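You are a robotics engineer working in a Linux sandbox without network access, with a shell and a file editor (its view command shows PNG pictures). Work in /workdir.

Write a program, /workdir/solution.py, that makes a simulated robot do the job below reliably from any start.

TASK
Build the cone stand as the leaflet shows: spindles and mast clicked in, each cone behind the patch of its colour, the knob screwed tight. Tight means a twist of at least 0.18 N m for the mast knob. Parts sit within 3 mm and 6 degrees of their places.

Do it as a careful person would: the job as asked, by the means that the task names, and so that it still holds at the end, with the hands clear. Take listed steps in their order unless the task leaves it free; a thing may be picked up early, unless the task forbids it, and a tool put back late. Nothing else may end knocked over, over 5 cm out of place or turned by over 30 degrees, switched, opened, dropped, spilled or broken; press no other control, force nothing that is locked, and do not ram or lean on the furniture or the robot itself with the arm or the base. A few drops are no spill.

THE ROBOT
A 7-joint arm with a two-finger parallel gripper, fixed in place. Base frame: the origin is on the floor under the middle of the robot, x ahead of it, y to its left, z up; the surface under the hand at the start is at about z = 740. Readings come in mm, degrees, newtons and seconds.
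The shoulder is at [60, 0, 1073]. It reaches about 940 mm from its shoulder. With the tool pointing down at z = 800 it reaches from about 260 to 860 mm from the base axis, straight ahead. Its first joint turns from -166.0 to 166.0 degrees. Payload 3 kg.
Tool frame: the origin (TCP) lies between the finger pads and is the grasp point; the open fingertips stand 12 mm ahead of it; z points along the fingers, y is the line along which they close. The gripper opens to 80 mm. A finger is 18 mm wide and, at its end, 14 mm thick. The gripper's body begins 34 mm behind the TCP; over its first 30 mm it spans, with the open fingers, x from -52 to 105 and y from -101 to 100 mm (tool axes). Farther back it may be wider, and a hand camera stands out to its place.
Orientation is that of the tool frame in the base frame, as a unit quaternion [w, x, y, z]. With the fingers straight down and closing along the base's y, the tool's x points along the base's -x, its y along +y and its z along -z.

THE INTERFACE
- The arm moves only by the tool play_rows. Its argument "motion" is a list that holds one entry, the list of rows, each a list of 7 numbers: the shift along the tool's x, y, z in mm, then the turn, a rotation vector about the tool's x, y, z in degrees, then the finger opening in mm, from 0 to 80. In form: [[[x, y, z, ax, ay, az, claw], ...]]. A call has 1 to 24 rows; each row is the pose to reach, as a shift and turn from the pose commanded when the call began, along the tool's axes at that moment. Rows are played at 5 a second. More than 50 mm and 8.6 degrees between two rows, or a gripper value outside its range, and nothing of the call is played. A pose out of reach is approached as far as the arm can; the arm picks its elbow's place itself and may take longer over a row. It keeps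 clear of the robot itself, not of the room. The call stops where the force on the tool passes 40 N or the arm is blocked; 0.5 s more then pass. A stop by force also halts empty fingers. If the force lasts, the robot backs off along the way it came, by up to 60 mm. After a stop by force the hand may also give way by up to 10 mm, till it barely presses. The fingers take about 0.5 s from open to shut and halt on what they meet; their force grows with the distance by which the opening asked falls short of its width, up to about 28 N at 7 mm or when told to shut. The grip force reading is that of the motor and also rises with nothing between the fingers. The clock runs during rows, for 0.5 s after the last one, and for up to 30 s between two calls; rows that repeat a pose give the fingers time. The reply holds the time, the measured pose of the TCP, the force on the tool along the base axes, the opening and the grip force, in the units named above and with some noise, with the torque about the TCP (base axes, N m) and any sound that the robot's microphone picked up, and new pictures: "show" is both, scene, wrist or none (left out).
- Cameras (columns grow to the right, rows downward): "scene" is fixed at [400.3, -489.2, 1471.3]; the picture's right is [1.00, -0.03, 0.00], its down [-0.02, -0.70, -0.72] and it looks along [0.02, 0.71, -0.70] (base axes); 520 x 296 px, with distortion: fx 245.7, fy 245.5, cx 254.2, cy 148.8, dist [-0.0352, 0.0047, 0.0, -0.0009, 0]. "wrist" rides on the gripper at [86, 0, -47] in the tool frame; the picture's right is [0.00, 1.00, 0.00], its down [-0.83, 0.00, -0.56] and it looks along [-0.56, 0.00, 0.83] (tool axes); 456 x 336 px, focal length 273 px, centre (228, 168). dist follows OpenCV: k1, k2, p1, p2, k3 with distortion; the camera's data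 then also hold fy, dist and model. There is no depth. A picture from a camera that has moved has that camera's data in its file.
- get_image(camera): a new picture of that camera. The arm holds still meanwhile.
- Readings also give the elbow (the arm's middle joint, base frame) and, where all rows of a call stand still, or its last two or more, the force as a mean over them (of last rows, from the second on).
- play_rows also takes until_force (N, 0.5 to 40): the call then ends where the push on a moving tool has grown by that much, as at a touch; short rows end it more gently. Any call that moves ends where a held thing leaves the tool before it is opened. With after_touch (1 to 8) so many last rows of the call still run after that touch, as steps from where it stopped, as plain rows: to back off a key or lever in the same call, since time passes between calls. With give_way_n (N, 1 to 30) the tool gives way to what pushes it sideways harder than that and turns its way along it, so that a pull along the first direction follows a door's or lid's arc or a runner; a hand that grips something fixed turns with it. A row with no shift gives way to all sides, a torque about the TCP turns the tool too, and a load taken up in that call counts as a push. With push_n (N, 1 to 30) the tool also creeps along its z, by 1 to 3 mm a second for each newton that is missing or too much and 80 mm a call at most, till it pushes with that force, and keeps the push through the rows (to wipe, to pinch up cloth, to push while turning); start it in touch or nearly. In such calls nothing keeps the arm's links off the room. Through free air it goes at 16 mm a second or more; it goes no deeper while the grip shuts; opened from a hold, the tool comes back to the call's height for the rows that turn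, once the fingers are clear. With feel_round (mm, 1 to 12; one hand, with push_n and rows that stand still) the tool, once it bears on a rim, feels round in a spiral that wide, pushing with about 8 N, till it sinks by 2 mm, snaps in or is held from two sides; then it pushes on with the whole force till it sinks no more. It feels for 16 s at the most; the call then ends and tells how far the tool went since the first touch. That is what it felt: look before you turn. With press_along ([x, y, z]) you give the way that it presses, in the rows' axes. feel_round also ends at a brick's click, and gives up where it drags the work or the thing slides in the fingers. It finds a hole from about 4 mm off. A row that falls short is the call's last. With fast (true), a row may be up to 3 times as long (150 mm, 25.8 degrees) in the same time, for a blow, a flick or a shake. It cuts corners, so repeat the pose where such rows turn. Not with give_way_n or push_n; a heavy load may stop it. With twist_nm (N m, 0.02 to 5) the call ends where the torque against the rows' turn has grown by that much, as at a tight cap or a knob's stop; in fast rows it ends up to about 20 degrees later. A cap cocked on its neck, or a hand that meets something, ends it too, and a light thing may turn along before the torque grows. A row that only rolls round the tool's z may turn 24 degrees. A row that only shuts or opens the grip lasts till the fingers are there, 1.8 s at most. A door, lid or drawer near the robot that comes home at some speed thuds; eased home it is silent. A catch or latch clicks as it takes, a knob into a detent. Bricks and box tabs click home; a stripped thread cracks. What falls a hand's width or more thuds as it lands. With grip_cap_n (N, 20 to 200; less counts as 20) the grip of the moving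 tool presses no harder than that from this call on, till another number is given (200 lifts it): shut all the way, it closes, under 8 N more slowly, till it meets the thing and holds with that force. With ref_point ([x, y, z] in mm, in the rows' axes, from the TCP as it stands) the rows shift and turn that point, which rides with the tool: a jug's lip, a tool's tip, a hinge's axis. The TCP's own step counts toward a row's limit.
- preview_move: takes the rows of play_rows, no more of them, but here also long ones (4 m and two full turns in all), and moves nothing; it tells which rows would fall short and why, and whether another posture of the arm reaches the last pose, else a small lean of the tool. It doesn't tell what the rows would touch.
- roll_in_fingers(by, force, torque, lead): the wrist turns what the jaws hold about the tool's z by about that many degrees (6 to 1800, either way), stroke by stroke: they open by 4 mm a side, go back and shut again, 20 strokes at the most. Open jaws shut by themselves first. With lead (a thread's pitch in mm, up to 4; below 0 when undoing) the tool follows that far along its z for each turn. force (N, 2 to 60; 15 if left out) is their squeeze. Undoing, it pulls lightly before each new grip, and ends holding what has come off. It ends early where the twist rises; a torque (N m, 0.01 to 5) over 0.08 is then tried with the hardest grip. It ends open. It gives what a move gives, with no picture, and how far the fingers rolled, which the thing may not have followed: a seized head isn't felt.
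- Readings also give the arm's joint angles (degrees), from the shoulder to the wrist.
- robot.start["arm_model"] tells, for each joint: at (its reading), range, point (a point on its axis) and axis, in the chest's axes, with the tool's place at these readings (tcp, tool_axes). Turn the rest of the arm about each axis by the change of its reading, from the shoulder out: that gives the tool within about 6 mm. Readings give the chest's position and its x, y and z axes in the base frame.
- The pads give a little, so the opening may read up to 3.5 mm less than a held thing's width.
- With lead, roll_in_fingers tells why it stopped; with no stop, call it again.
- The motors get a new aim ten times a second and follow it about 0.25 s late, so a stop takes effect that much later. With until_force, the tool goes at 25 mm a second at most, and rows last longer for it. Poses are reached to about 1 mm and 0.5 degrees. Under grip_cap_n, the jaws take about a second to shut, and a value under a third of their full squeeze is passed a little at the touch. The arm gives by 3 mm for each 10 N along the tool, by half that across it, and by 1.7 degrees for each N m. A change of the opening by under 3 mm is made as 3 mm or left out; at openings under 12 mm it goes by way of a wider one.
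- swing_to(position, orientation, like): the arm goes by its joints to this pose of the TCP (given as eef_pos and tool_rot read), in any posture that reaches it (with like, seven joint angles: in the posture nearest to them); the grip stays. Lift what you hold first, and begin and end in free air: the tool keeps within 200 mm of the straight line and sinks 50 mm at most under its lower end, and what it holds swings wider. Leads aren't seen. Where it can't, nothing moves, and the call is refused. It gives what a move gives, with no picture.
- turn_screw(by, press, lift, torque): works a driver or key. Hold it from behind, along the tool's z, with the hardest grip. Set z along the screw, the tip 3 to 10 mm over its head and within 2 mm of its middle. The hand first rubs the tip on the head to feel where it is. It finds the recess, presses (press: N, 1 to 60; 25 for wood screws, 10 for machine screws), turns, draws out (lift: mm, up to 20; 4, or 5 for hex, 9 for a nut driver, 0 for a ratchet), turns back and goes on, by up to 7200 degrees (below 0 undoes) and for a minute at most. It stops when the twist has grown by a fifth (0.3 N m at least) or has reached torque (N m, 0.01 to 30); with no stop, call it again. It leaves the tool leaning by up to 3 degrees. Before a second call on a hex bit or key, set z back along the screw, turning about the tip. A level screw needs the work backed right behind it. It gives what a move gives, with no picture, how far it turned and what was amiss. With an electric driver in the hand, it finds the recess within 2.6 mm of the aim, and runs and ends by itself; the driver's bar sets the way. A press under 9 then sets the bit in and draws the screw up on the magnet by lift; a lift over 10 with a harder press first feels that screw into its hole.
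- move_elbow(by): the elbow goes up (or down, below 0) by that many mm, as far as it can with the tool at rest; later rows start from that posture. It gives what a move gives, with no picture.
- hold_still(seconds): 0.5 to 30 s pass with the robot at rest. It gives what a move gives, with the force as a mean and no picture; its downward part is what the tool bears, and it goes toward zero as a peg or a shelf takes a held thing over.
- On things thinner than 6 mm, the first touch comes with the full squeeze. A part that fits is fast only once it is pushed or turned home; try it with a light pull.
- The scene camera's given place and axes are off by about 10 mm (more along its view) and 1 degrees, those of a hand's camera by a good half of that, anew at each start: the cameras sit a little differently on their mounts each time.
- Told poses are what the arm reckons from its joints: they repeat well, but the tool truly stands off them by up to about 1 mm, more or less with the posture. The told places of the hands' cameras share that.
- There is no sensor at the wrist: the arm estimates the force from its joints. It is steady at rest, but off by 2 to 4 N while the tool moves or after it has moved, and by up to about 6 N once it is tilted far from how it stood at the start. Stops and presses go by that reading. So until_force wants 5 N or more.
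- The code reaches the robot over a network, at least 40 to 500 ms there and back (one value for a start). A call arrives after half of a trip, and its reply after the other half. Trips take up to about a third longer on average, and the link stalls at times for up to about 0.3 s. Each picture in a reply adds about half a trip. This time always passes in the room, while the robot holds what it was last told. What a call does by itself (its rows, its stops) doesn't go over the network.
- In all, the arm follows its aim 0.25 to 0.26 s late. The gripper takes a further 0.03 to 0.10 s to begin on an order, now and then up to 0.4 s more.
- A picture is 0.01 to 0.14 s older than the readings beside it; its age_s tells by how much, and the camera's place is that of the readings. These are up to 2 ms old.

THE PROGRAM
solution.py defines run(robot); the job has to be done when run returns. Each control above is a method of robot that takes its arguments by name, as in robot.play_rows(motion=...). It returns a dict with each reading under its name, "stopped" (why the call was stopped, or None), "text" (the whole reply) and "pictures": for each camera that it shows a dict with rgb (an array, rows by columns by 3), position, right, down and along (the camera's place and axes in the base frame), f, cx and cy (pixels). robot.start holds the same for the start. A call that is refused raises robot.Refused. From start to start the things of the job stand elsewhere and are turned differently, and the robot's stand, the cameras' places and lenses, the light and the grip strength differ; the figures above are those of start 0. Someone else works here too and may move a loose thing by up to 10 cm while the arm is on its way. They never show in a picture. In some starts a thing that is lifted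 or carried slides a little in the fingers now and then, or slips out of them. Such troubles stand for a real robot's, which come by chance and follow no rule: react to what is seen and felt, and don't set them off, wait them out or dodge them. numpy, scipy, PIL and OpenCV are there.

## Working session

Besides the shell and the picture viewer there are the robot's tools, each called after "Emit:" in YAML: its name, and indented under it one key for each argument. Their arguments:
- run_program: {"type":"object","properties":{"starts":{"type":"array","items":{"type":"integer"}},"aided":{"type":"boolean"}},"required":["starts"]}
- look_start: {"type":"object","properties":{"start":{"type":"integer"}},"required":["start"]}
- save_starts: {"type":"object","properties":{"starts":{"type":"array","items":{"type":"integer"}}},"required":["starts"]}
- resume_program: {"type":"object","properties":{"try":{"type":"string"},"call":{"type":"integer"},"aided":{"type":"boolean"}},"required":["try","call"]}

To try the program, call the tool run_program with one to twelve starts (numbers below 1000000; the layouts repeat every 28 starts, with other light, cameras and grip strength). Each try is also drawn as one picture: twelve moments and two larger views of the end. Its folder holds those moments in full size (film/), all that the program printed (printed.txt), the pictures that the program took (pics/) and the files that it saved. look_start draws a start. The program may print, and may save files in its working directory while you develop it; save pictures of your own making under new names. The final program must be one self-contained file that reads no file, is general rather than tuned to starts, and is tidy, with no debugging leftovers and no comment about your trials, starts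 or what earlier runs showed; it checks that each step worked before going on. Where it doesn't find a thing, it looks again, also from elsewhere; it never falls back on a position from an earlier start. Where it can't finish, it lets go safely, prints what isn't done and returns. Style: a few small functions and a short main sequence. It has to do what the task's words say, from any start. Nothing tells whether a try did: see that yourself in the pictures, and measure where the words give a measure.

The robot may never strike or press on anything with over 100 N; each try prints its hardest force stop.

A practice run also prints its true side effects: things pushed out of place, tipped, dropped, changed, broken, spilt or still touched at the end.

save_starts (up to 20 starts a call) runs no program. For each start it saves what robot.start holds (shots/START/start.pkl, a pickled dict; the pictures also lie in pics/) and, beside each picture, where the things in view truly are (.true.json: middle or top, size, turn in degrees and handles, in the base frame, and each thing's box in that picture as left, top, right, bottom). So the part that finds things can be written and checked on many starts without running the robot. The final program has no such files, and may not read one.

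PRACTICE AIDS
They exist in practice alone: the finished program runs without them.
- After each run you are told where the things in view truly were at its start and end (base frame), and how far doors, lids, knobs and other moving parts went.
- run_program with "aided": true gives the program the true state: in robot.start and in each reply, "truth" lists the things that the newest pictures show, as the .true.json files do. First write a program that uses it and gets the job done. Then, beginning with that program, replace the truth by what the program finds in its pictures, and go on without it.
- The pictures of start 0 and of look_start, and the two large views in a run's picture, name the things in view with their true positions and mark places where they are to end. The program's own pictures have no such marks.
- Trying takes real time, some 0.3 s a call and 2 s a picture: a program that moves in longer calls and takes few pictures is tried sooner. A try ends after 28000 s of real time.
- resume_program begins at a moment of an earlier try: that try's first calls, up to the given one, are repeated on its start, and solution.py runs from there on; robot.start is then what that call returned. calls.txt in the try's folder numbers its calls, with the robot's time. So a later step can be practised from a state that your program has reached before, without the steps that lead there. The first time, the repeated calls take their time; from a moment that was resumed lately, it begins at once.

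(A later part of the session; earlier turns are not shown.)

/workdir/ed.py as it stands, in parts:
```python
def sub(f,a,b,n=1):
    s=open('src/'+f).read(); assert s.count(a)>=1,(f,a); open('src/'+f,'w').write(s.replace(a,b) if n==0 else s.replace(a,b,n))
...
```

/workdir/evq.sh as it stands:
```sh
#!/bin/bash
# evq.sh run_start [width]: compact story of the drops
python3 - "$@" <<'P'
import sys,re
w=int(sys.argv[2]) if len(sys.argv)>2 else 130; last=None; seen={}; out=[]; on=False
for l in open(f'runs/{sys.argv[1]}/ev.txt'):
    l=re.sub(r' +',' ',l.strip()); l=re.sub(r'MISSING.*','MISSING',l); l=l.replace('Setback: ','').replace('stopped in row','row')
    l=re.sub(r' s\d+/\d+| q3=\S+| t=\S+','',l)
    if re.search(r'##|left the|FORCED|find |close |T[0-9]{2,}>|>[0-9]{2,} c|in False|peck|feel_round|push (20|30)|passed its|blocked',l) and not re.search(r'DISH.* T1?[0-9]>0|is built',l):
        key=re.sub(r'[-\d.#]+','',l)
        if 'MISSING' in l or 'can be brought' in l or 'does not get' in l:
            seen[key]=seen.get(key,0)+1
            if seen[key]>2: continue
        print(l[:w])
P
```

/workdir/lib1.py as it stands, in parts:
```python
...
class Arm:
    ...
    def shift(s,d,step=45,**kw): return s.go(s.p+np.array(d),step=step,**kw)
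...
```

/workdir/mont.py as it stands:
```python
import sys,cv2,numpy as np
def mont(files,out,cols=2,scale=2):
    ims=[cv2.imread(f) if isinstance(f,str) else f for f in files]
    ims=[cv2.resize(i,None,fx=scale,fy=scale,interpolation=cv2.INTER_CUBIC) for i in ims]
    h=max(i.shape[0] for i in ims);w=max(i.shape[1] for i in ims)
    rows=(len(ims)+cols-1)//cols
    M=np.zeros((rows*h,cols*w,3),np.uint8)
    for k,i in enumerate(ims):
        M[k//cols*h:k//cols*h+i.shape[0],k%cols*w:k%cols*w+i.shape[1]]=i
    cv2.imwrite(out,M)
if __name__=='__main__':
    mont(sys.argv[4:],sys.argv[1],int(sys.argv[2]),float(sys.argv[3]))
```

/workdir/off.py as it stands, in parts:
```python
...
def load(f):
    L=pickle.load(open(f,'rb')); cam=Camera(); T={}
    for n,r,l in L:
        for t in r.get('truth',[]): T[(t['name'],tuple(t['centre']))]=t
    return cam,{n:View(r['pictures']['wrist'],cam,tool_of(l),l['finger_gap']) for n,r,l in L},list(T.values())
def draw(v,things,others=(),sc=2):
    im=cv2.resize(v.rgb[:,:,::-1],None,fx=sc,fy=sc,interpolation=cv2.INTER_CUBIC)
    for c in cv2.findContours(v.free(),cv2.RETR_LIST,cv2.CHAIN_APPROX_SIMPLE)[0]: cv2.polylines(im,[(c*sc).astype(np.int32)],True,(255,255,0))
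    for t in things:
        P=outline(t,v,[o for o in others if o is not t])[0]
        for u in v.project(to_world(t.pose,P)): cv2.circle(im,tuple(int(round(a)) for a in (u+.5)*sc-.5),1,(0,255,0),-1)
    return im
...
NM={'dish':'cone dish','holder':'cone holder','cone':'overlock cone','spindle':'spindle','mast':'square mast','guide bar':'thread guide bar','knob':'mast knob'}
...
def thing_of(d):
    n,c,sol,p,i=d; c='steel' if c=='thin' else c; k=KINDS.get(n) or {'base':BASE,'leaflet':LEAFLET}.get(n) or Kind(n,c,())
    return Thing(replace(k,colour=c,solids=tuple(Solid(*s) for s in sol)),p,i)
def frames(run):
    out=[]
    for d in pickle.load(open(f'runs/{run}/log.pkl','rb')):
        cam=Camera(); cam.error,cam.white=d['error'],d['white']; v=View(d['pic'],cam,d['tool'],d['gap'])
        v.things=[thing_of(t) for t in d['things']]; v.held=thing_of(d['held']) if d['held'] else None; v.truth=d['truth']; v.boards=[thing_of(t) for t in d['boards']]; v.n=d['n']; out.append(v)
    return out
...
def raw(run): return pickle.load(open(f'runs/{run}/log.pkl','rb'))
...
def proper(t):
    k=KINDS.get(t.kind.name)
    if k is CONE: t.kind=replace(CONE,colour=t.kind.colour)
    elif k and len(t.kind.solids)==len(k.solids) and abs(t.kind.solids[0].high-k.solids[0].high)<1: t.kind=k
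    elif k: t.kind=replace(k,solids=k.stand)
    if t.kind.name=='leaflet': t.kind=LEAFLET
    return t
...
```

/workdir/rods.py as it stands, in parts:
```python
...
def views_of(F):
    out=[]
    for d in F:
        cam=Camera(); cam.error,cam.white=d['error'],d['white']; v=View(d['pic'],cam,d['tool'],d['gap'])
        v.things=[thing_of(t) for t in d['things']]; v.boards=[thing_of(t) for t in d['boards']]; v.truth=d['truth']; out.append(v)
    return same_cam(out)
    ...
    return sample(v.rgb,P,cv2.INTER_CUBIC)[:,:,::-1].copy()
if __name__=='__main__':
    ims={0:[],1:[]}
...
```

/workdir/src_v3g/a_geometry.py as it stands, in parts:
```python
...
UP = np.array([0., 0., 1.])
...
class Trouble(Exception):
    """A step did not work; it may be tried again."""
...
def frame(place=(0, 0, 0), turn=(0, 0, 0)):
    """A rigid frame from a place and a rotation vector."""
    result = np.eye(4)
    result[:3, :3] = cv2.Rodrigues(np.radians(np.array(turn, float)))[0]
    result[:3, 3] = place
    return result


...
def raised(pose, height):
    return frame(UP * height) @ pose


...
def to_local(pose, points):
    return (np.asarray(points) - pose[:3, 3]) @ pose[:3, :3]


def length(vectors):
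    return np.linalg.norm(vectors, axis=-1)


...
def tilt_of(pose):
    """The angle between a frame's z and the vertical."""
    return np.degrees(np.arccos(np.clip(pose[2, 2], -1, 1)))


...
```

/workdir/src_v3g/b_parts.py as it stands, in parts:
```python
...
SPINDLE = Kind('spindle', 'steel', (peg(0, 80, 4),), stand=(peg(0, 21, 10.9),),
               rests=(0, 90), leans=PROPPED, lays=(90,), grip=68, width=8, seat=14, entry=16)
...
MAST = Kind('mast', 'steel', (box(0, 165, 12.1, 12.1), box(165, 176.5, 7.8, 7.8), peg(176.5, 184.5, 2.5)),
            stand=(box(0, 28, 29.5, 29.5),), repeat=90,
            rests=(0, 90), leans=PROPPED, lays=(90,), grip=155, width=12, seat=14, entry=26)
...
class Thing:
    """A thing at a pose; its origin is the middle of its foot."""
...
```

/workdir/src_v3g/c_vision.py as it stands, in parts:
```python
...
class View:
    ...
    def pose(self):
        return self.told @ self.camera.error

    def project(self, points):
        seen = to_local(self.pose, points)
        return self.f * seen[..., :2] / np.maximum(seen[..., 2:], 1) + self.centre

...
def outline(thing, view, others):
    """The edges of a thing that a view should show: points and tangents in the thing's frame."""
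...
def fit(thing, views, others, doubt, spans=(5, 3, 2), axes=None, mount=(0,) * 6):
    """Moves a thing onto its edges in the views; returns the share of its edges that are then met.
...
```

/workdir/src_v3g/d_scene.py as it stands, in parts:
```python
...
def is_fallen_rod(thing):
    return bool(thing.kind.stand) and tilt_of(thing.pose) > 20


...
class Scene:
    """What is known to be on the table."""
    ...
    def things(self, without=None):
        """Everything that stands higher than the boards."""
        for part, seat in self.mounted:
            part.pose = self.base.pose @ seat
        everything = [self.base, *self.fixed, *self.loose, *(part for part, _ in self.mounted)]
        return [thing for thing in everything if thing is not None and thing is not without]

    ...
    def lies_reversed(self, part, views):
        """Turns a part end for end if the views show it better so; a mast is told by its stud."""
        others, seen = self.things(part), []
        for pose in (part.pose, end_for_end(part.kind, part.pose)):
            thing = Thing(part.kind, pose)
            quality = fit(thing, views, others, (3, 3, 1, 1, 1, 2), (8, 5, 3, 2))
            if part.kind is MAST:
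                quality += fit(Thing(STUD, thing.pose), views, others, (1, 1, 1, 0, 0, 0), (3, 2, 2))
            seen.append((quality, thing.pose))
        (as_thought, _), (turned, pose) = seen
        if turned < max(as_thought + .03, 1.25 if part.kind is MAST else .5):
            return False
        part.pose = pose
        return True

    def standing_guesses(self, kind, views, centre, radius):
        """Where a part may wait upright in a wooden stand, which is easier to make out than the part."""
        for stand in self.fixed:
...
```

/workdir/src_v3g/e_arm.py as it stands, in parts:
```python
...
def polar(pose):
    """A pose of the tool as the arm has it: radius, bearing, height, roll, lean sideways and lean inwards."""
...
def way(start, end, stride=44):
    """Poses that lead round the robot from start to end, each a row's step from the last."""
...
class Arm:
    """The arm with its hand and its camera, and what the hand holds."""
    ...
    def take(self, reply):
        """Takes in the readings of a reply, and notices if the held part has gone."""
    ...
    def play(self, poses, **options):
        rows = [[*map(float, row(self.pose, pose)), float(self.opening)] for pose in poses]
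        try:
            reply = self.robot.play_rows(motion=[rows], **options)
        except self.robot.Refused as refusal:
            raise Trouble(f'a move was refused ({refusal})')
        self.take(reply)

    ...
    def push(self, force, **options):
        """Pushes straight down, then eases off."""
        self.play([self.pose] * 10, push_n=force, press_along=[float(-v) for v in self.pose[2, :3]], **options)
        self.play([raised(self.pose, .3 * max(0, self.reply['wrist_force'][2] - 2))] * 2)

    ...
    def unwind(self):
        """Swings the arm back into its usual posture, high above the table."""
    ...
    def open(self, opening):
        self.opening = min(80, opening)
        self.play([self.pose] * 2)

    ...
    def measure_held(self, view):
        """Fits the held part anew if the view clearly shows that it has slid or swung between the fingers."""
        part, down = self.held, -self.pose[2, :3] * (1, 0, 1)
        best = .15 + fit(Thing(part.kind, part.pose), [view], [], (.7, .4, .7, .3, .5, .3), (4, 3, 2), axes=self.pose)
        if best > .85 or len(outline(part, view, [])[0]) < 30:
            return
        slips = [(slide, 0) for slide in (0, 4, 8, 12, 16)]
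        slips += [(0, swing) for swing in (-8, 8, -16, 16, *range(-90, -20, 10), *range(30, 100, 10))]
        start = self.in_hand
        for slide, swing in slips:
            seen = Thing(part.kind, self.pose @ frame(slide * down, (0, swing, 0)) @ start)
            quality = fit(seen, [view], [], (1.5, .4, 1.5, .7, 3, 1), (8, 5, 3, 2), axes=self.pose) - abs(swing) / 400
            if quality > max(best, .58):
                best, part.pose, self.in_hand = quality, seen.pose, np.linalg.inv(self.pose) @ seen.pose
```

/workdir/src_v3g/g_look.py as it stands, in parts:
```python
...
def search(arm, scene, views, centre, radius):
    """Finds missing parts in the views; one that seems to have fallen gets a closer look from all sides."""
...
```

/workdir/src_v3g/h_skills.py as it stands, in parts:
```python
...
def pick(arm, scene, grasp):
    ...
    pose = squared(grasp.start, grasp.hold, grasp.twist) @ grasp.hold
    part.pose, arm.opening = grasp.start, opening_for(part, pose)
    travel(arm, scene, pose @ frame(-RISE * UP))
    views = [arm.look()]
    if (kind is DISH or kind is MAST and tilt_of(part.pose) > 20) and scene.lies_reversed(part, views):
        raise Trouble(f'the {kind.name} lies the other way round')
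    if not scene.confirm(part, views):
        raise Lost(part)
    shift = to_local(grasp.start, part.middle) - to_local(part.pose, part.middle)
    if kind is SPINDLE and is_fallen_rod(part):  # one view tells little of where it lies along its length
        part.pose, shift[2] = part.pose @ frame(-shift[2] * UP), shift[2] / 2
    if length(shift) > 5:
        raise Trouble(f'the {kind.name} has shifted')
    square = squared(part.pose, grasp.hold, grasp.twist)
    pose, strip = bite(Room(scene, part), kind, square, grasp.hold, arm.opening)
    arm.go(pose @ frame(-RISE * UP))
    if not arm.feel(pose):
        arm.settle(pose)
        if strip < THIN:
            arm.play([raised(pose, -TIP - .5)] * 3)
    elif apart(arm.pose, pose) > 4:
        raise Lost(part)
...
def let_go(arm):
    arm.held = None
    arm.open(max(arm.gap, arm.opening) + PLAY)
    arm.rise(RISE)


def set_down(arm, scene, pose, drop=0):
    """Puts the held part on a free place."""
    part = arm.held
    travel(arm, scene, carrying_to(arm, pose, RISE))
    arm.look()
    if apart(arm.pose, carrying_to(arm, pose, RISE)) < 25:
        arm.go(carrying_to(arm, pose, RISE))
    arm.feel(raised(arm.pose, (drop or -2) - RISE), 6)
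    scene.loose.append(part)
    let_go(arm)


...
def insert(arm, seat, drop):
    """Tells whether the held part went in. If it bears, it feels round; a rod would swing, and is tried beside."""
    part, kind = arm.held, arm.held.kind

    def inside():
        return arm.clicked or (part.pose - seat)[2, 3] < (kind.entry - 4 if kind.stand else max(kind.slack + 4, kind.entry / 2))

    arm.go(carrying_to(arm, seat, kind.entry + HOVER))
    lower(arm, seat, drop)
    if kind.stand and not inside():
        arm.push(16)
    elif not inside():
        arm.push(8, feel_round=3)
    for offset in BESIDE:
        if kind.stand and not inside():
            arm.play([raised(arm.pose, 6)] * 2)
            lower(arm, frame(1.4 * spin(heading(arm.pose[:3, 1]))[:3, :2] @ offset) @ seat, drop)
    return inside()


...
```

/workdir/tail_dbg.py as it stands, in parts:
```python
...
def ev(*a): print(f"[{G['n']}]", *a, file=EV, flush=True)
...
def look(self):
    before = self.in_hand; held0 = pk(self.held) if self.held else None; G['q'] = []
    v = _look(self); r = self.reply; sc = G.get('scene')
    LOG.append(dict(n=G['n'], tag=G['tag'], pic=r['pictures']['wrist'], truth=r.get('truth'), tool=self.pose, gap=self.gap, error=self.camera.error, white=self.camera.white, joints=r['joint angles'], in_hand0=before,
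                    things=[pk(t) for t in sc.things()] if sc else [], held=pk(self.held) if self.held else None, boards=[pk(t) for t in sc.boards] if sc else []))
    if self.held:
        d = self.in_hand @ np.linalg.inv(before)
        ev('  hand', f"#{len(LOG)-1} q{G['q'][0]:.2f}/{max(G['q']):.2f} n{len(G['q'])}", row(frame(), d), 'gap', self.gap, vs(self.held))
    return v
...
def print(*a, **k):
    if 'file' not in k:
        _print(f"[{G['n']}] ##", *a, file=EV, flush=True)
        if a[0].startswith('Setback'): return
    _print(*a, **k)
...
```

```bash
cd /workdir && for s in 62 71 57; do echo "=== $s"; ./evq.sh 025_start$s 120 | grep -v "^\[[0-9]*\] find .* T0 " | head -42; done
```

```text
=== 62
[98] FORCED DROP [624.2 437.7 862.8]
[99] ## the spindle is not where it was.
[112] find spindle #29 ['[617. 418.6 759.2] T90 true[-0. 1.4 -1.2] T90']
[123] close spindle #33 q0.88 [616.7 419.1 759.5] T90
[123] SPINDLE at[616.7 419.1 759.5] T90>0 c14.1 lean35/55 r707/69>681/41 d0 tw0
[156] peck (0, 1) 14.6
[162] peck (0, -1) 14.5
[168] peck (1, 0) 14.4
[174] peck (-1, 0) 14.1
[180] peck (1, 1) 14.0
[186] peck (1, -1) 14.0
[190] peck (-1, -1) 13.8
[194] peck (-1, 1) -0.6
[209] ## the spindle is not where it was.
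[223] find spindle #46 ['[697.1 346.3 758.7] T90 true[-1.1 0.7 -0.7] T90']
[233] close spindle #50 q0.92 [697.8 346.8 758.4] T90
[281] ## the next part is not to be had.
[293] find spindle #60 ['[696.9 346.7 759.1] T90 true[-51.9 19.3 34.9] T0']
[304] close spindle #64 q0.92 [697.5 346.9 758.3] T90
[304] ## the next part is not to be had.
[317] find spindle #68 ['[697.7 347.1 758.5] T90 true[-52.7 18.9 35.5] T0']
[327] close spindle #72 q0.93 [697.5 347. 758.8] T90
[327] ## the next part is not to be had.
[344] find spindle #76 ['[824.7 131.6 778. ] T51 ']
[354] close spindle #80 q0.00 [815.5 141.4 781.6] T27
[354] find spindle #80 ['[697.6 346.7 758.4] T90 true[-1.6 0.3 -0.4] T90']
[365] close spindle #84 q0.93 [697.6 346.9 758.5] T90
[365] ## the next part is not to be had.
[377] find spindle #88 ['[823.7 132.5 778.8] T50 ']
[387] close spindle #92 q0.00 [816.3 143.7 778.1] T36
[390] ## the spindle is not where it was.
[402] find spindle #97 [] MISSING
[440] find spindle #109 [] MISSING
[473] ## the next part is not to be had.
[560] ## the next part is not to be had.
[560] ## GAVE UP [('spindle', -118)]
[693] FORCED DROP [429.4 624.5 818.9]
[694] ## the holder is not where it was.
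[821] FORCED DROP [779.8 335.8 968.9]
[822] ## the mast is not where it was.
[833] find mast #186 ['[743.3 387.2 750.3] T93 true[-0.3 -0.2 -0.3] T93']
[844] close mast #190 q0.81 [743.8 386.6 750.9] T93
=== 71
[118] FORCED DROP [529.9 401.5 862.2]
[119] ## the spindle is not where it was.
[130] find spindle #32 [] MISSING
[165] find spindle #44 [] MISSING
[209] ## the spindle is not where it was.
[300] ## the spindle is not where it was.
[406] ## the next part is not to be had.
[420] find spindle #121 ['[881. -19.8 782.9] T55 ']
[431] close spindle #125 q0.00 [837.4 -20. 786.8] T47
[508] ## the next part is not to be had.
[601] ## the next part is not to be had.
[692] ## the next part is not to be had.
[779] ## the next part is not to be had.
[863] ## the next part is not to be had.
[863] ## GAVE UP [('spindle', 118)]
[879] FORCED DROP [608.5 239.4 827.7]
[880] ## the dish is not where it was.
[1171] row 4: the held thing left the tool; the commande [830.3, -192.9, 891.7] F [-0.9, -2.1, 0.8] gap 0.0
[1171] ## the guide bar is not where it was.
[1267] FORCED DROP [715.8 -54.1 832. ]
[1268] ## the knob is not where it was.
[1280] find knob #315 ['[746.9 -17.5 763.5] T90 ']
[1293] close knob #319 q0.77 [747.1 -17.6 764.4] T89
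[1293] KNOB at[747.1 -17.6 764.4] T89>15 c30.7 lean29/45 r695/37>639/16 d27 tw0
[1315] row 5: the arm was blocked (forearm on something [688.0, -112.2, 812.5] F [-2.7, -2.5, 1.5] gap 28.4
[1329] find knob #326 [] MISSING
[1369] find knob #338 [] MISSING
[1405] ## the next part is not to be had.
[1495] ## the next part is not to be had.
[1587] ## the next part is not to be had.
[1675] ## the next part is not to be had.
[1762] ## the next part is not to be had.
[1855] ## the next part is not to be had.
[1945] ## the next part is not to be had.
[1945] ## GAVE UP [('knob', 0)]
[1947] ## Stopped: too many setbacks. Not done: spindle, knob
=== 57
[75] FORCED DROP [535.1 488.5 860.8]
[76] ## the spindle is not where it was.
[88] find spindle #26 ['[545.1 489.2 749.8] T79 ']
[99] close spindle #30 q0.98 [545. 489.3 747.8] T83
[169] SPINDLE at[545. 489.3 747.8] T83>0 c20.6 lean3/80 r676/-64>511/119 d0 tw0
[209] peck (0, 1) 15.1
[213] peck (0, -1) 15.2
[216] peck (1, 0) 15.2
[222] peck (-1, 0) 15.2
[225] peck (1, 1) 14.7
[231] peck (1, -1) -0.1
[247] ## the spindle is not where it was.
[259] find spindle #51 ['[775.9 173.6 777.7] T43 ']
[271] close spindle #55 q0.00 [752.1 175. 778.1] T39
[271] find spindle #55 [] MISSING
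[307] find spindle #67 [] MISSING
[341] ## the next part is not to be had.
[392] find spindle #95 ['[903.8 92.1 774.3] T3 ']
[405] close spindle #99 q0.27 [902.7 89.2 766.4] T2
[441] ## the next part is not to be had.
[531] ## the next part is not to be had.
[620] ## the next part is not to be had.
[710] ## the next part is not to be had.
[804] ## the next part is not to be had.
[898] ## the next part is not to be had.
[898] ## GAVE UP [('spindle', 118)]
[1044] FORCED DROP [450.7 454.9 818.1]
[1045] ## the holder is not where it was.
[1165] FORCED DROP [680.1 239.8 968.5]
[1166] ## the mast is not where it was.
[1180] find mast #288 [] MISSING
[1216] find mast #300 [] MISSING
[1252] ## the next part is not to be had.
[1279] close mast #320 q0.17 [314.9 -24.5 832.3] T0
[1350] ## the next part is not to be had.
[1438] ## the next part is not to be had.
[1532] ## the next part is not to be had.
[1623] ## the next part is not to be had.
[1710] ## the next part is not to be had.
[1798] ## the next part is not to be had.
[1885] ## the next part is not to be had.
[1885] ## GAVE UP [('mast', 0)]
```

```bash
cd /workdir && cat > t65.py <<'P'
import re,glob
for f in sorted(glob.glob('runs/0[12][0-9]_start*/ev.txt')):
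    if f[5:8]<'018': continue
    L=open(f).read().split('\n')
    for i,l in enumerate(L):
        m=re.match(r'\[(\d+)\] (SPINDLE|MAST) t=.* T(\d{2,3})>0 c\S+ (lean\S+) (r\S+)',l)
        if not m: continue
        j=next((k for k in range(i+1,len(L)) if re.match(r'\[\d+\] ([A-Z ]+ t=|## Setb|## GAVE)',L[k])),len(L)-1); B='\n'.join(L[i:j+1])
        if 'FORCED' in B or '  gap' not in B: continue
        h=re.findall(r'hand #(\d+) q(\S+)/',B); pe=re.findall(r'peck (\(.*?\)) (\S+)',B); ins=re.findall(r'in (T|F)\w+ \[.* (\S+?) ?\] ',B)
        print(f[5:-7].replace('_start','_'),m.group(2)[0],'T'+m.group(3),m.group(4)[4:],m.group(5),'gap',re.search(r'  gap (\S+)',B).group(1),' '.join(f'#{a}:{b}' for a,b in h[:2]),'pecks',len(pe),pe[-1][1] if pe else '','snap' if 'snap' in B else 'NO', L[j].split('Setback:')[1][:30] if 'Setback' in L[j] else '')
P
python3 t65.py
```

```text
018_11 S T90 55/35 r675/127>613/-5 gap 6.8 #78:0.83 #79:0.83 pecks 0  snap 
018_11 M T90 10/80 r628/85>719/-56 gap 11.5 #165:0.50 pecks 0  NO  the mast is not where it was.
018_11 M T90 5/85 r642/85>715/-57 gap 11.5 #175:0.81 #176:0.83 pecks 0  snap 
018_15 S T90 0/90 r686/108>562/-97 gap 6.5 #63:0.00 #64:0.00 pecks 0  snap  no spindle can be brought to 
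018_3 M T90 15/75 r697/6>700/-52 gap 11.3 #91:0.83 #92:0.79 pecks 1 -1.0 snap 
018_6 S T90 10/80 r682/7>634/101 gap 6.6 #47:0.00 #48:0.00 pecks 0  snap 
020_1 S T90 35/55 r621/66>507/46 gap 6.5 #40:0.73 #41:0.75 pecks 1 1.7 snap 
020_15 S T90 10/80 r414/21>558/111 gap 6.5 #106:0.00 #107:0.00 pecks 0  snap 
020_15 M T90 10/80 r495/88>596/-56 gap 11.5 #385:0.85 #386:0.79 pecks 0  snap 
020_16 S T90 15/75 r762/-52>483/109 gap 6.4 #60:0.00 #61:0.00 pecks 9 3.9 snap 
020_16 S T90 5/85 r581/-100>431/-93 gap 6.5 #64:0.00 #65:0.00 pecks 0  snap 
020_2 S T90 5/85 r722/111>753/118 gap 6.6 #52:0.00 #53:0.00 pecks 0  NO  the spindle does not stay put
020_2 S T90 5/85 r741/120>753/118 gap 6.5 #93:0.00 #94:0.00 pecks 0  NO  the spindle does not stay put
020_2 S T90 10/80 r741/120>752/118 gap 6.6 #125:0.00 #126:0.00 pecks 0  snap 
020_2 S T90 5/85 r734/-64>669/122 gap 6.6 #129:0.00 #130:0.00 pecks 0  NO  the spindle is not where it w
020_27 S T90 10/80 r625/120>586/81 gap 6.6 #213:0.00 #214:0.00 pecks 0  snap 
020_27 M T90 25/65 r606/6>595/103 gap 11.2 #488:0.77 #489:0.86 pecks 0  snap 
020_6 S T90 15/75 r683/4>631/116 gap 6.6 #51:0.41 #52:0.00 pecks 0  snap 
022_31 S T90 0/90 r705/123>611/120 gap 6.5 #72:0.55 #73:0.48 pecks 0  snap 
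022_32 S T90 5/85 r721/64>635/120 gap 6.2 #61:0.00 #62:0.00 pecks 0  snap 
022_35 S T109 24/85 r797/-77>791/113 gap 6.6 #54:0.00 #55:0.00 pecks 0  snap 
022_38 S T90 10/80 r568/103>602/124 gap 6.5 #69:0.43 #70:0.06 pecks 0  snap  the next part is not to be ha
022_39 S T90 20/70 r773/-5>814/118 gap 6.4 #49:0.00 #50:0.00 pecks 0  snap 
022_42 S T90 10/80 r551/-23>678/113 gap 6.7 #103:0.00 #104:0.00 pecks 0  snap 
022_49 S T90 35/55 r752/104>784/62 gap 6.5 #31:0.81 #32:0.72 pecks 0  snap 
022_49 S T90 10/80 r470/60>555/-88 gap 6.5 #57:0.00 #58:0.00 pecks 0  snap 
022_51 S T90 0/90 r655/124>580/-97 gap 6.5 #63:0.00 #64:0.00 pecks 0  NO  the spindle is not where it w
022_52 S T90 45/45 r787/147>816/41 gap 7.0 #74:0.81 #75:0.81 pecks 0  snap 
022_54 S T90 5/85 r600/23>586/120 gap 6.3 #64:0.00 #65:0.00 pecks 0  snap 
025_57 S T83 3/80 r676/-64>511/119 gap 6.6 #41:0.00 #42:0.00 pecks 6 -0.1 NO  the spindle is not where it w
025_58 S T90 15/75 r756/91>611/125 gap 6.2 #40:0.00 #41:0.00 pecks 0  snap 
025_61 S T90 10/80 r700/109>719/113 gap 6.6 #65:0.00 #66:0.00 pecks 0  snap 
025_61 S T90 15/75 r453/81>624/111 gap 6.6 #76:0.00 #77:0.00 pecks 0  snap 
025_61 S T90 0/90 r447/56>557/-97 gap 6.6 #87:0.00 #88:0.00 pecks 1 0.8 snap 
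025_62 S T90 35/55 r707/69>681/41 gap 6.5 #35:0.76 #36:0.68 pecks 8 -0.6 NO  the spindle is not where it w
025_64 S T90 10/80 r674/86>556/109 gap 6.5 #40:0.38 #41:0.00 pecks 0  snap 
025_65 S T90 20/70 r415/-49>603/129 gap 6.1 #100:0.00 #101:0.00 pecks 0  snap 
025_76 S T90 35/55 r422/124>475/56 gap 6.7 #73:0.65 #74:0.84 pecks 17 -1.3 NO  the spindle is not where it w
025_76 S T90 20/70 r422/39>476/114 gap 6.8 #90:0.52 pecks 0  NO  the arm does not get there.
025_78 S T99 9/90 r788/89>649/116 gap 6.5 #47:0.00 #48:0.00 pecks 0  NO  the spindle is not where it w
025_78 S T90 15/75 r653/25>652/116 gap 6.5 #70:0.00 #71:0.00 pecks 7 0.2 snap 
```

```bash
cd /workdir && sed -n '/^\[123\]/,/^\[162\]/p' runs/025_start62/ev.txt | sed 's/  */ /g; s/; the commanded pose now lies on the//' | cut -c1-170; sed -n '140,143p' runs/025_start62/calls.txt | cut -c1-260; ls runs/025_start62 | head; cat > t66.py <<'P'
from off import *
ims=[]
for a in sys.argv[1:]:
    r,ks=a.split(':'); V=frames(r)
    for k in ks.split(','):
        v=V[int(k)]; T=[t for t in [v.held]+v.things[:1] if t]
        im=draw(v,T[:1],(),2); u=v.project(v.held.middle if v.held else v.tool[:3,3])*2; x=int(np.clip(u[0]-150,0,612)); ims.append(im[72:672,x:x+300])
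mont(ims,'v/a.png',5,1)
P
python3 t66.py 025_start62:35,36 025_start76:73,74,75
```

```text
[123] close spindle #33 q0.88 [616.7 419.1 759.5] T90
[123] SPINDLE t=273.0 at[616.7 419.1 759.5] T90>0 c14.1 lean35/55 r707/69>681/41 s682/513 d0 tw0 q3=18.1
[126] confirm spindle #34 q0.90 [-0.3 -0.3 -0.4] true[ 0.5 1.2 -1.1] T90
[135] hand #35 q0.76/0.76 n1 [0. 0. 0. 0. 0. 0.] gap 6.5 true[ 0.4 0.5 -1.5] T90
[135] gap 6.5
[144] hand #36 q0.68/0.86 n24 [ 0.8 -0. -0.2 0.1 -5.4 -0.2] gap 6.5 
[144] confirm base #36 q0.80 [-0.8 0.1 0.5] [0. 0. 0.1] true[-0.1 0.6 -0.9] T0
[145] elbow [-28.3, 63.0, 63.3, 116.7, 25.6, -3.9, -97.4] [9.2, 36.4, 20.8, 108.5, 95.5, 27.5, -136.8]
[147] hand #37 q0.84/0.84 n1 [ 0. 0. 0. -0. 0. 0.] gap 6.5 true[ 0.4 -0.1 0.3] T174
[147] confirm base #37 q0.83 [-0.2 -0.2 -0.1] [ 0. 0. -0.1] true[ 0.1 0.8 -0.8] T0
[150] stopped in row 9: touch [639.7, 357.7, 838.5] F [-1.7, -3.1, 4.1] gap 6.5
[152] push 16 {} [ 0.8 1.4 -0.5] F after [0.1, -1.8, 7.9] clicked False
[156] stopped in row 8: touch [639.0, 356.7, 838.2] F [-1.6, -2.0, 4.1] gap 6.5
[156] peck (0, 1) 14.6
[162] stopped in row 8: touch [640.6, 359.3, 838.1] F [-1.6, -2.9, 3.9] gap 6.5
140 310.7 s play_rows
141 313.8 s play_rows
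142 314.9 s play_rows
143 316.1 s play_rows
calls.txt
ev.txt
film
film.png
log.pkl
pics
printed.txt
solution.py
```

View /workdir/v/a.png

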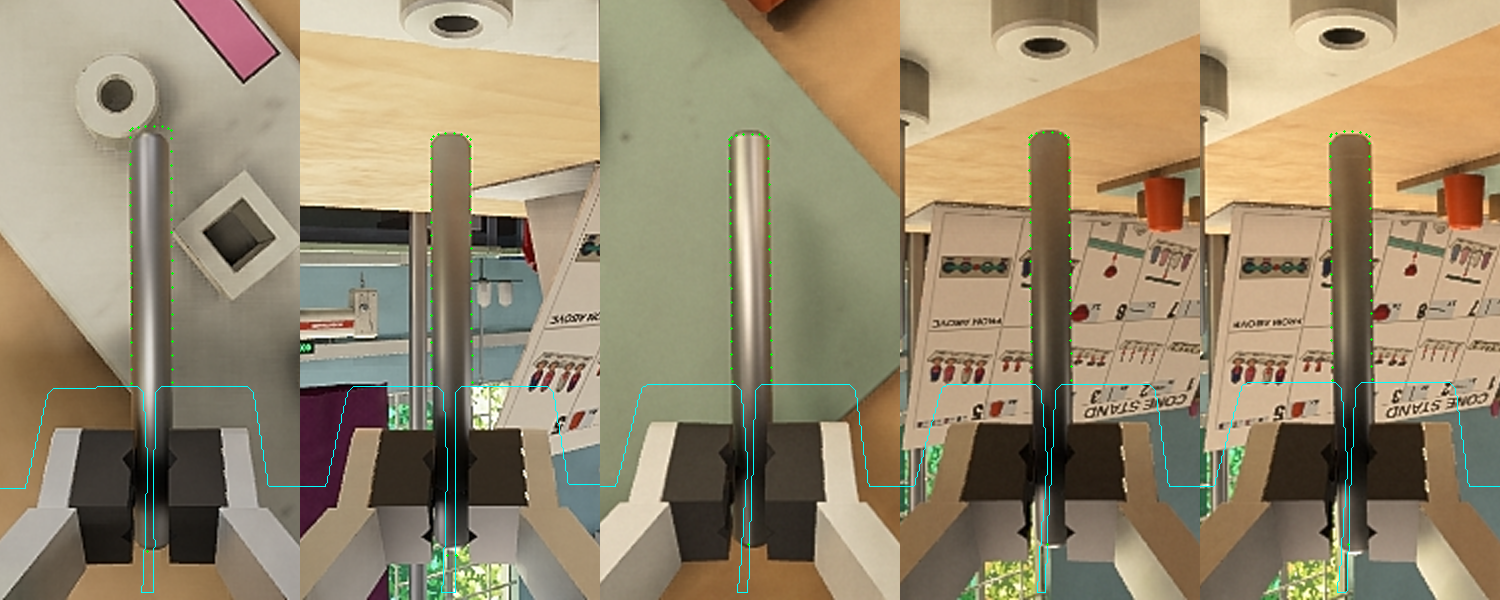

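```bash
cd /workdir && export OMP_NUM_THREADS=1 && cat > t67.py <<'P'
from rods import *
import os
if not os.path.exists('held.pkl'):
    D=[]
    for r in sorted(os.listdir('runs')):
        if r<'018' or not os.path.exists(f'runs/{r}/log.pkl') or r[:3] in('021','024'): continue
        for k,d in enumerate(raw(r)):
            if d['held'] and d['held'][0] in('spindle','mast'):
                t=thing_of(d['held']); T=[x for x in d['truth'] or [] if x['name']==NM[t.kind.name] and length(x['centre']-t.middle)<30]
                if T: D.append(dict(run=r,k=k,frame=d,truth=min(T,key=lambda x:length(x['centre']-t.middle))))
    pickle.dump(D,open('held.pkl','wb'))
def cases():
    for c in pickle.load(open('held.pkl','rb')):
        d=c['frame']; v=views_of([d])[0]; p=proper(thing_of(d['held'])); after=p.pose; p.pose=d['tool']@d['in_hand0']
        yield c,v,p,after
def err(c,p):
    x=c['truth']; T=min(x['tilt'],180-x['tilt']); t=tilt_of(p.pose); t=min(t,180-t); return x['centre']-p.middle,T-t
if __name__=='__main__':
  n=0
  for c,v,p,after in cases():
    a=Arm.__new__(Arm); a.pose,a.held,a.in_hand=v.tool,p,c['frame']['in_hand0']; n+=1
    e0,t0=err(c,p); eo,to=err(c,Thing(p.kind,after)); a.measure_held(v); e1,t1=err(c,p)
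    if max(length(e0),length(e1),length(eo))>3.2 or max(abs(t0),abs(t1),abs(to))>2.5 or length(e1-e0)>1.5:
        print(c['run'][1:].replace('_start','_'),c['k'],p.kind.name[0],f"T{c['truth']['tilt']:.0f} n{len(outline(p,v,[])[0])} before",e0.round(0),f'{t0:.0f} old',eo.round(0),f'{to:.0f} new',e1.round(0),f'{t1:.0f}')
  print(n)
P
python3 t67.py | sed 's/\.  */ /g; s/\.]/]/g; s/  */ /g'
```

```text
18_11 67 s T0 n42 before [-1 -2 3] -0 old [-1 -2 3] -0 new [-1 -2 3] -0
18_11 78 s T0 n44 before [ -7 -15 -10] -90 old [ -7 -15 -10] -90 new [ -7 -15 -10] -90
18_6 40 s T96 n29 before [ 1 -1 2] 3 old [ 0 -0 2] -5 new [ 0 -0 2] -5
18_6 41 s T96 n29 before [-1 -0 1] -6 old [-1 -0 1] -6 new [-1 -0 1] -6
19_25 31 s T0 n40 before [ 1 1 -9] -0 old [ 1 1 -9] -0 new [ 1 1 -9] -0
19_25 32 s T1 n40 before [ -0 1 -13] 1 old [ -0 1 -13] 1 new [ -0 1 -13] 1
19_25 33 s T1 n40 before [ 1 -0 -14] 1 old [ 1 -0 -14] 1 new [ 1 -0 -14] 1
19_25 34 s T1 n40 before [ -0 1 -14] 1 old [ -0 1 -14] 1 new [ -0 1 -14] 1
19_25 35 s T1 n40 before [ -1 0 -13] 1 old [ -1 0 -13] 1 new [ -1 0 -13] 1
19_25 36 s T1 n40 before [ -0 -0 -14] 1 old [ -0 -0 -14] 1 new [ -0 -0 -14] 1
19_25 37 s T1 n40 before [ -0 1 -14] 1 old [ -0 1 -14] 1 new [ -0 1 -14] 1
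19_25 38 s T1 n40 before [ -1 1 -14] 1 old [ -1 1 -14] 1 new [ -1 1 -14] 1
20_1 28 s T0 n43 before [ -1 -0 -12] -0 old [ -1 -0 -12] -0 new [ -1 -0 -12] -0
20_16 60 s T89 n6 before [4 2 1] -1 old [4 2 1] -1 new [4 2 1] -1
20_16 61 s T179 n6 before [-0 2 -5] 1 old [-0 2 -5] 1 new [-0 2 -5] 1
20_2 59 s T80 n3 before [ 1 -1 -3] -5 old [ 1 -1 -3] -5 new [ 1 -1 -3] -5
20_2 60 s T81 n3 before [ 1 1 -4] -4 old [ 1 1 -4] -4 new [ 1 1 -4] -4
20_2 62 s T80 n3 before [-2 0 -4] -5 old [-2 0 -4] -5 new [-2 0 -4] -5
20_2 63 s T5 n3 before [ 3 -2 -1] 5 old [ 3 -2 -1] 5 new [ 3 -2 -1] 5
20_2 64 s T80 n3 before [ 1 -1 -4] -5 old [ 1 -1 -4] -5 new [ 1 -1 -4] -5
20_2 65 s T80 n3 before [ 1 1 -4] -5 old [ 1 1 -4] -5 new [ 1 1 -4] -5
20_2 67 s T80 n3 before [-1 0 -4] -5 old [-1 0 -4] -5 new [-1 0 -4] -5
20_2 68 s T5 n3 before [ 3 -2 -2] 5 old [ 3 -2 -2] 5 new [ 3 -2 -2] 5
20_2 69 s T76 n3 before [ 0 -0 -7] -9 old [ 0 -0 -7] -9 new [ 0 -0 -7] -9
20_2 70 s T76 n3 before [ 0 1 -7] -9 old [ 0 1 -7] -9 new [ 0 1 -7] -9
20_2 72 s T75 n3 before [-0 0 -7] -10 old [-0 0 -7] -10 new [-0 0 -7] -10
20_2 73 s T10 n3 before [ 6 -4 -1] 10 old [ 6 -4 -1] 10 new [ 6 -4 -1] 10
20_2 74 s T75 n3 before [ 0 -1 -7] -10 old [ 0 -1 -7] -10 new [ 0 -1 -7] -10
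20_2 75 s T75 n3 before [ 1 0 -6] -10 old [ 1 0 -6] -10 new [ 1 0 -6] -10
20_2 77 s T75 n3 before [-1 -0 -7] -10 old [-1 -0 -7] -10 new [-1 -0 -7] -10
20_27 178 s T90 n31 before [-1 1 -1] 3 old [-1 1 -1] 3 new [-1 1 -1] 3
20_27 179 s T93 n31 before [-1 1 -1] -3 old [-1 1 -1] -3 new [-1 1 -1] -3
20_27 186 s T90 n33 before [-1 1 -1] 0 old [-2 1 -0] 6 new [-2 1 -0] 6
20_6 40 s T90 n31 before [-0 -0 1] 1 old [-1 0 2] 6 new [-1 0 2] 6
20_6 41 s T96 n31 before [-1 1 2] -6 old [-1 1 2] -6 new [-1 1 2] -6
22_32 62 s T0 n3 before [ 2 -1 3] -0 old [ 2 -1 3] -0 new [ 2 -1 3] -0
22_38 63 s T90 n27 before [-0 0 2] 0 old [-1 1 2] 6 new [-1 1 2] 6
22_39 49 s T90 n6 before [-3 -2 1] 0 old [-3 -2 1] 0 new [-3 -2 1] 0
22_47 33 s T0 n41 before [ -1 -0 -11] -0 old [ -1 -0 -11] -0 new [ -1 -0 -11] -0
22_51 32 s T90 n3 before [-2 3 2] 0 old [-2 3 2] 0 new [-2 3 2] 0
22_51 64 s T180 n3 before [ 0 -0 4] 0 old [ 0 -0 4] 0 new [ 0 -0 4] 0
22_54 34 s T0 n42 before [ 0 1 -17] -0 old [ 0 1 -17] -0 new [ 0 1 -17] -0
22_54 46 s T90 n35 before [-1 4 -1] 0 old [-1 4 -1] 0 new [-1 4 -1] 0
22_54 47 s T90 n31 before [1 3 0] 0 old [ 1 3 -0] 7 new [ 1 3 -0] 7
25_57 41 s T97 n6 before [0 0 3] 7 old [0 0 3] 7 new [0 0 3] 7
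25_57 42 s T173 n6 before [-2 1 0] 7 old [-2 1 0] 7 new [-2 1 0] 7
25_62 37 s T174 n47 before [ 0 -0 0] 6 old [ 0 -0 0] 6 new [ 0 -0 0] 6
25_74 37 s T0 n44 before [-0 -2 4] -0 old [-0 -2 4] -0 new [-0 -2 4] -0
25_76 60 s T93 n45 before [-1 -0 -3] -3 old [ 0 0 -1] 1 new [ 0 0 -1] 1
25_76 73 s T90 n47 before [-0 0 -5] 0 old [2 0 3] 1 new [2 0 3] 1
272
```

```bash
cd /workdir && export OMP_NUM_THREADS=1 && cat > t68.py <<'P'
from t67 import *
res=[]
for c,v,p,after in cases():
    if p.kind is not SPINDLE or len(outline(p,v,[])[0])<25: continue
    e0,t0=err(c,p); true=float(-(e0@p.pose[:3,2])); Q=[]
    for s in range(-4,25,4):
        t=Thing(SPINDLE,p.pose@frame(-s*UP)); q=fit(t,[v],[],(.3,.3,2,0,0,0),(5,3,2),axes=t.pose); n=len(outline(t,v,[])[0])
        Q.append((q,q*(n+8),float((p.middle-t.middle)@p.pose[:3,2])))
    res.append((c['run'][1:].replace('_start','_'),c['k'],true,Q,round(180-tilt_of(np.linalg.inv(v.tool)@p.pose))))
pickle.dump(res,open('slide.pkl','wb'))
for name,f in (('share',lambda x:x[0]),('hits-.5miss',lambda x:x[1]-.5*(x[1]/max(x[0],.01)-x[1])),('hits-miss',lambda x:x[1]-(x[1]/max(x[0],.01)-x[1]))):
    E=[(max(Q,key=f)[2]-true,r,k,round(true),a) for r,k,true,Q,a in res]
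    print(name,len(E),np.percentile([abs(e[0]) for e in E],[50,90,98]).round(1),[(round(e[0]),*e[1:]) for e in E if abs(e[0])>3.5])
for r,k,true,Q,a in res:
    if true>6: print(r,k,round(true),[f'{q:.2f}@{s:.0f}' for q,_,s in Q])
P
python3 t68.py
```

```text
share 151 [2.  3.4 7.5] [(7, '18_10', 37, 0, 0), (-5, '18_6', 40, 1, 90), (-4, '19_14', 32, 1, 0), (-4, '19_25', 32, 13, 0), (-6, '19_25', 33, 14, 0), (-8, '19_25', 37, 14, 0), (-15, '19_25', 38, 14, 0), (-4, '22_38', 62, -1, 100), (-4, '22_38', 63, 0, 100), (-4, '22_54', 61, 1, 5), (12, '25_62', 35, 0, 55), (-4, '25_76', 73, 0, 55)]
hits-.5miss 151 [ 2.9 22.4 23.3] [(9, '18_0', 25, 1, 0), (21, '18_0', 28, 2, 0), (21, '18_0', 31, 2, 0), (21, '18_10', 37, 0, 0), (23, '18_11', 67, -3, 0), (21, '18_12', 23, 1, 0), (23, '18_13', 33, 1, 0), (20, '18_3', 31, 1, 5), (22, '18_4', 31, 0, 5), (22, '18_5', 28, -1, 0), (-5, '18_6', 40, 1, 90), (-4, '19_14', 32, 1, 0), (23, '19_17', 42, 1, 0), (22, '19_18', 25, 0, 0), (23, '19_18', 28, 0, 0), (21, '19_19', 26, 0, 0), (22, '19_19', 32, 0, 0), (24, '19_21', 22, -1, 5), (21, '19_21', 31, -1, 0), (20, '19_23', 32, 1, 0), (23, '19_24', 29, 0, 5), (21, '19_25', 22, 1, 30), (24, '19_25', 25, 0, 5), (22, '19_25', 28, 1, 0), (13, '19_25', 31, 9, 0), (-4, '19_25', 32, 13, 0), (-6, '19_25', 33, 14, 0), (7, '19_25', 37, 14, 0), (22, '19_25', 56, -1, 0), (21, '19_26', 23, 0, 5), (22, '19_4', 22, 1, 5), (20, '19_4', 28, 0, 5), (20, '19_4', 31, 1, 5), (22, '20_0', 25, 1, 0), (22, '20_0', 28, 1, 0), (10, '20_1', 28, 12, 0), (14, '20_1', 40, 1, 55), (19, '20_1', 41, 2, 55), (20, '20_12', 23, 0, 0), (23, '20_13', 25, 1, 0), (22, '20_16', 24, 1, 0), (22, '20_2', 31, 1, 15), (16, '20_2', 158, 0, 90), (23, '20_27', 67, 1, 0), (21, '20_9', 25, 1, 0), (19, '22_31', 69, 2, 5), (22, '22_38', 47, -1, 0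), (-4, '22_38', 62, -1, 100), (-4, '22_38', 63, 0, 100), (20, '22_39', 56, 1, 0), (23, '22_39', 68, -2, 0), (22, '22_45', 71, 1, 0), (12, '22_47', 33, 11, 0), (22, '22_49', 38, 0, 0), (20, '22_54', 31, 1, 5), (20, '22_54', 61, 1, 5), (22, '25_57', 35, -1, 0), (21, '25_57', 38, 0, 0), (21, '25_58', 34, 1, 0), (22, '25_58', 37, 1, 0), (21, '25_62', 23, 0, 5), (12, '25_62', 35, 0, 55), (23, '25_65', 57, 1, 0), (22, '25_68', 34, 0, 0), (9, '25_74', 37, -4, 0), (21, '25_74', 40, 0, 0), (24, '25_76', 61, 0, 31), (17, '25_76', 70, 1, 0), (-4, '25_76', 73, 0, 55)]
hits-miss 151 [ 2.2 12.2 22.6] [(21, '18_10', 37, 0, 0), (23, '18_11', 67, -3, 0), (-5, '18_6', 40, 1, 90), (-4, '19_14', 32, 1, 0), (22, '19_18', 25, 0, 0), (23, '19_18', 28, 0, 0), (22, '19_19', 32, 0, 0), (24, '19_21', 22, -1, 5), (13, '19_25', 31, 9, 0), (-4, '19_25', 32, 13, 0), (-6, '19_25', 33, 14, 0), (7, '19_25', 37, 14, 0), (-15, '19_25', 38, 14, 0), (14, '20_1', 40, 1, 55), (20, '20_12', 23, 0, 0), (16, '20_2', 158, 0, 90), (24, '20_6', 41, 0, 89), (-4, '22_38', 62, -1, 100), (-4, '22_38', 63, 0, 100), (12, '22_47', 33, 11, 0), (-4, '22_54', 61, 1, 5), (21, '25_62', 23, 0, 5), (12, '25_62', 35, 0, 55), (17, '25_76', 70, 1, 0), (-4, '25_76', 73, 0, 55)]
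19_25 31 9 ['0.72@-4', '0.74@0', '0.77@6', '0.82@8', '0.75@13', '0.70@16', '0.81@21', '0.82@22']
19_25 32 13 ['0.72@-4', '0.77@0', '0.77@6', '0.82@9', '0.80@12', '0.75@16', '0.72@21', '0.74@24']
19_25 33 14 ['0.74@-3', '0.75@1', '0.77@6', '0.84@8', '0.79@12', '0.71@16', '0.69@19', '0.61@24']
19_25 34 14 ['0.76@-3', '0.75@0', '0.74@4', '0.83@10', '0.85@10', '0.75@17', '0.72@19', '0.66@25']
19_25 35 13 ['0.72@-4', '0.77@-1', '0.73@4', '0.72@8', '0.85@11', '0.69@15', '0.67@20', '0.60@24']
19_25 36 14 ['0.76@-5', '0.76@1', '0.76@4', '0.75@8', '0.83@11', '0.73@17', '0.72@19', '0.71@24']
19_25 37 14 ['0.78@-4', '0.80@2', '0.82@6', '0.82@8', '0.75@12', '0.78@17', '0.81@21', '0.77@23']
19_25 38 14 ['0.43@-5', '0.48@-1', '0.42@4', '0.43@8', '0.45@12', '0.42@16', '0.37@21', '0.41@24']
20_1 28 12 ['0.67@-4', '0.71@-1', '0.70@4', '0.75@8', '0.80@11', '0.70@16', '0.76@22', '0.74@23']
22_47 33 11 ['0.72@-4', '0.73@-0', '0.75@4', '0.80@8', '0.79@11', '0.69@16', '0.75@22', '0.76@23']
22_54 34 17 ['0.77@-3', '0.78@0', '0.74@4', '0.81@8', '0.84@14', '0.81@15', '0.78@21', '0.75@24']
```

```bash
cd /workdir && export OMP_NUM_THREADS=1 && python3 - <<'P'
from ed import *
# spindles: trust the pose from several views; touch tells the rest
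sub('h_skills.py','''    shift = to_local(grasp.start, part.middle) - to_local(part.pose, part.middle)
    if kind is SPINDLE and is_fallen_rod(part):  # one view tells little of where it lies along its length
        part.pose, shift[2] = part.pose @ frame(-shift[2] * UP), shift[2] / 2
    if length(shift) > 5:
        raise Trouble(f'the {kind.name} has shifted')
''','''    shift = to_local(grasp.start, part.middle) - to_local(part.pose, part.middle)
    if kind is SPINDLE and is_fallen_rod(part):  # one view tells no more than that it is there
        part.pose, shift = grasp.start, shift * (0, 1, 0)
    if length(shift) > 5:
        raise Trouble(f'the {kind.name} has shifted')
''')
sub('e_arm.py',"        if best > .85 or len(outline(part, view, [])[0]) < 30:","        if best > .85 or part.kind is SPINDLE or len(outline(part, view, [])[0]) < 30:")
sub('h_skills.py','''    if kind.stand and not inside():
        arm.push(16)
    elif not inside():
        arm.push(8, feel_round=3)
''','''    for force in (16, 28) if tilt_of(arm.origin) < 20 else (12,):
        if kind.stand and not inside():
            arm.push(force)
    if not kind.stand and not inside():
        arm.push(8, feel_round=3)
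''')
sub('h_skills.py','''    scene.loose.append(part)
    let_go(arm)
''','''    part.pose = pose
    scene.loose.append(part)
    scene.shunned.append(arm.pose)
    let_go(arm)
''')
P
cat > tail_x.py <<'P'


def run(robot):
    scene = Scene(); arm = Arm(robot, scene.camera); np.set_printoptions(precision=0, suppress=True); arm.opening = arm.gap
    def say(w): print(w, polar(arm.pose), np.array(arm.reply['joint angles']), str(arm.stopped)[:90])
    say('start')
    arm.play(way(arm.pose, raised(arm.pose, 200), 26)); say('up'); print(arm.reply['text'][:400])
    arm.take(robot.move_elbow(by=-150)); say('elbow down')
    arm.play(way(arm.pose, raised(arm.pose, 200), 26)); say('up')
    arm.unwind(); say('unwind')
P
./build.sh tail_x.py
```

```text
1739 solution.py
```

Emit:
resume_program:
  try: "runs/025_start76"
  call: 498
  aided: true

```text
start 76: the program ran to its end; ended at 1042 s after 4 calls; force stops 0; side effects: none; picture: runs/026_start76/film.png
truly, at the start (base frame, mm): cone stand base middle [592.0, 268.0, 760.0], turned 35.0 degrees; cone dish middle [181.0, 465.0, 752.0], turned 127.0 degrees; cone holder middle [245.0, 541.0, 765.0], turned -124.0 degrees; overlock cone middle [724.0, 154.0, 798.0], turned -40.0 degrees; cone dish middle [307.0, 613.0, 752.0], turned -141.0 degrees; cone holder middle [379.0, 571.0, 765.0], turned 169.0 degrees; overlock cone middle [659.0, 78.0, 798.0], turned -40.0 degrees; cone dish middle [291.0, 485.0, 752.0], turned -118.0 degrees; cone holder middle [482.0, 474.0, 765.0], turned -129.0 degrees; overlock cone middle [792.0, 95.0, 798.0], turned -40.0 degrees; cone dish middle [363.0, 441.0, 752.0], turned -45.0 degrees; cone holder middle [417.0, 358.0, 752.0], turned 38.0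 degrees; overlock cone middle [728.0, 19.0, 798.0], turned -40.0 degrees; thread guide bar middle [814.0, 5.0, 754.0], turned 50.0 degrees; spindle middle [375.0, 636.0, 788.0], turned -45.0 degrees; spindle middle [415.0, 596.0, 788.0], turned -45.0 degrees
truly, at the end (base frame, mm): cone stand base middle [593.0, 268.0, 760.0], turned 35.0 degrees; cone dish middle [181.0, 465.0, 752.0], turned 127.0 degrees; cone holder middle [245.0, 541.0, 765.0], turned -124.0 degrees; overlock cone middle [724.0, 154.0, 798.0], turned -40.0 degrees; cone dish middle [307.0, 613.0, 752.0], turned -141.0 degrees; cone holder middle [379.0, 571.0, 765.0], turned 169.0 degrees; overlock cone middle [659.0, 78.0, 798.0], turned -40.0 degrees; cone dish middle [291.0, 485.0, 752.0], turned -118.0 degrees; cone holder middle [482.0, 474.0, 765.0], turned -129.0 degrees; overlock cone middle [792.0, 95.0, 798.0], turned -40.0 degrees; cone dish middle [363.0, 441.0, 752.0], turned -45.0 degrees; cone holder middle [417.0, 358.0, 752.0], turned 38.0 degrees; overlock cone middle [728.0, 19.0, 798.0], turned -40.0 degrees; thread guide bar middle [814.0, 5.0, 754.0], turned 50.0 degrees; spindle middle [554.0, 241.0, 794.0], turned -99.0 degrees; spindle middle [633.0, 295.0, 794.0], turned -66.0 degrees
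start [420.  27. 967.  38.  13. -17.] [ -54.   21.   84.  128.  165.  -33. -208.] None
up [420.  27. 968.  38.  13. -17.] [ -54.   21.   84.  128.  165.  -33. -208.] None
t: 1039.1
eef_pos: [432.9, 193.3, 968.5]
tool_rot: [0.159, -0.533, 0.826, 0.094]
wrist_force: [1.7, -1.4, -1.2]
ft_torque: [0.26, 0.12, -0.01]
finger_gap: 31.0
grip_force: 0.0
joint angles: [-54.5, 21.1, 84.0, 128.3, 164.7, -32.7, -208.2]
elbow: [198.0, -51.1, 1364.9]
out of reach, approached as far as the arm can: row 1 (row 1: joint 5, 6, 7 at its end (1 is at the shoulder); short by 24.0 mm and
elbow down [420.  27. 968.  38.  13. -17.] [ -54.   21.   84.  128.  165.  -33. -208.] None
up [420.  27. 968.  38.  13. -17.] [ -54.   21.   84.  128.  165.  -33. -208.] None
unwind [419.  28. 970.  38.  12. -18.] [ -55.   20.   85.  129.  165.  -32. -208.] None
```

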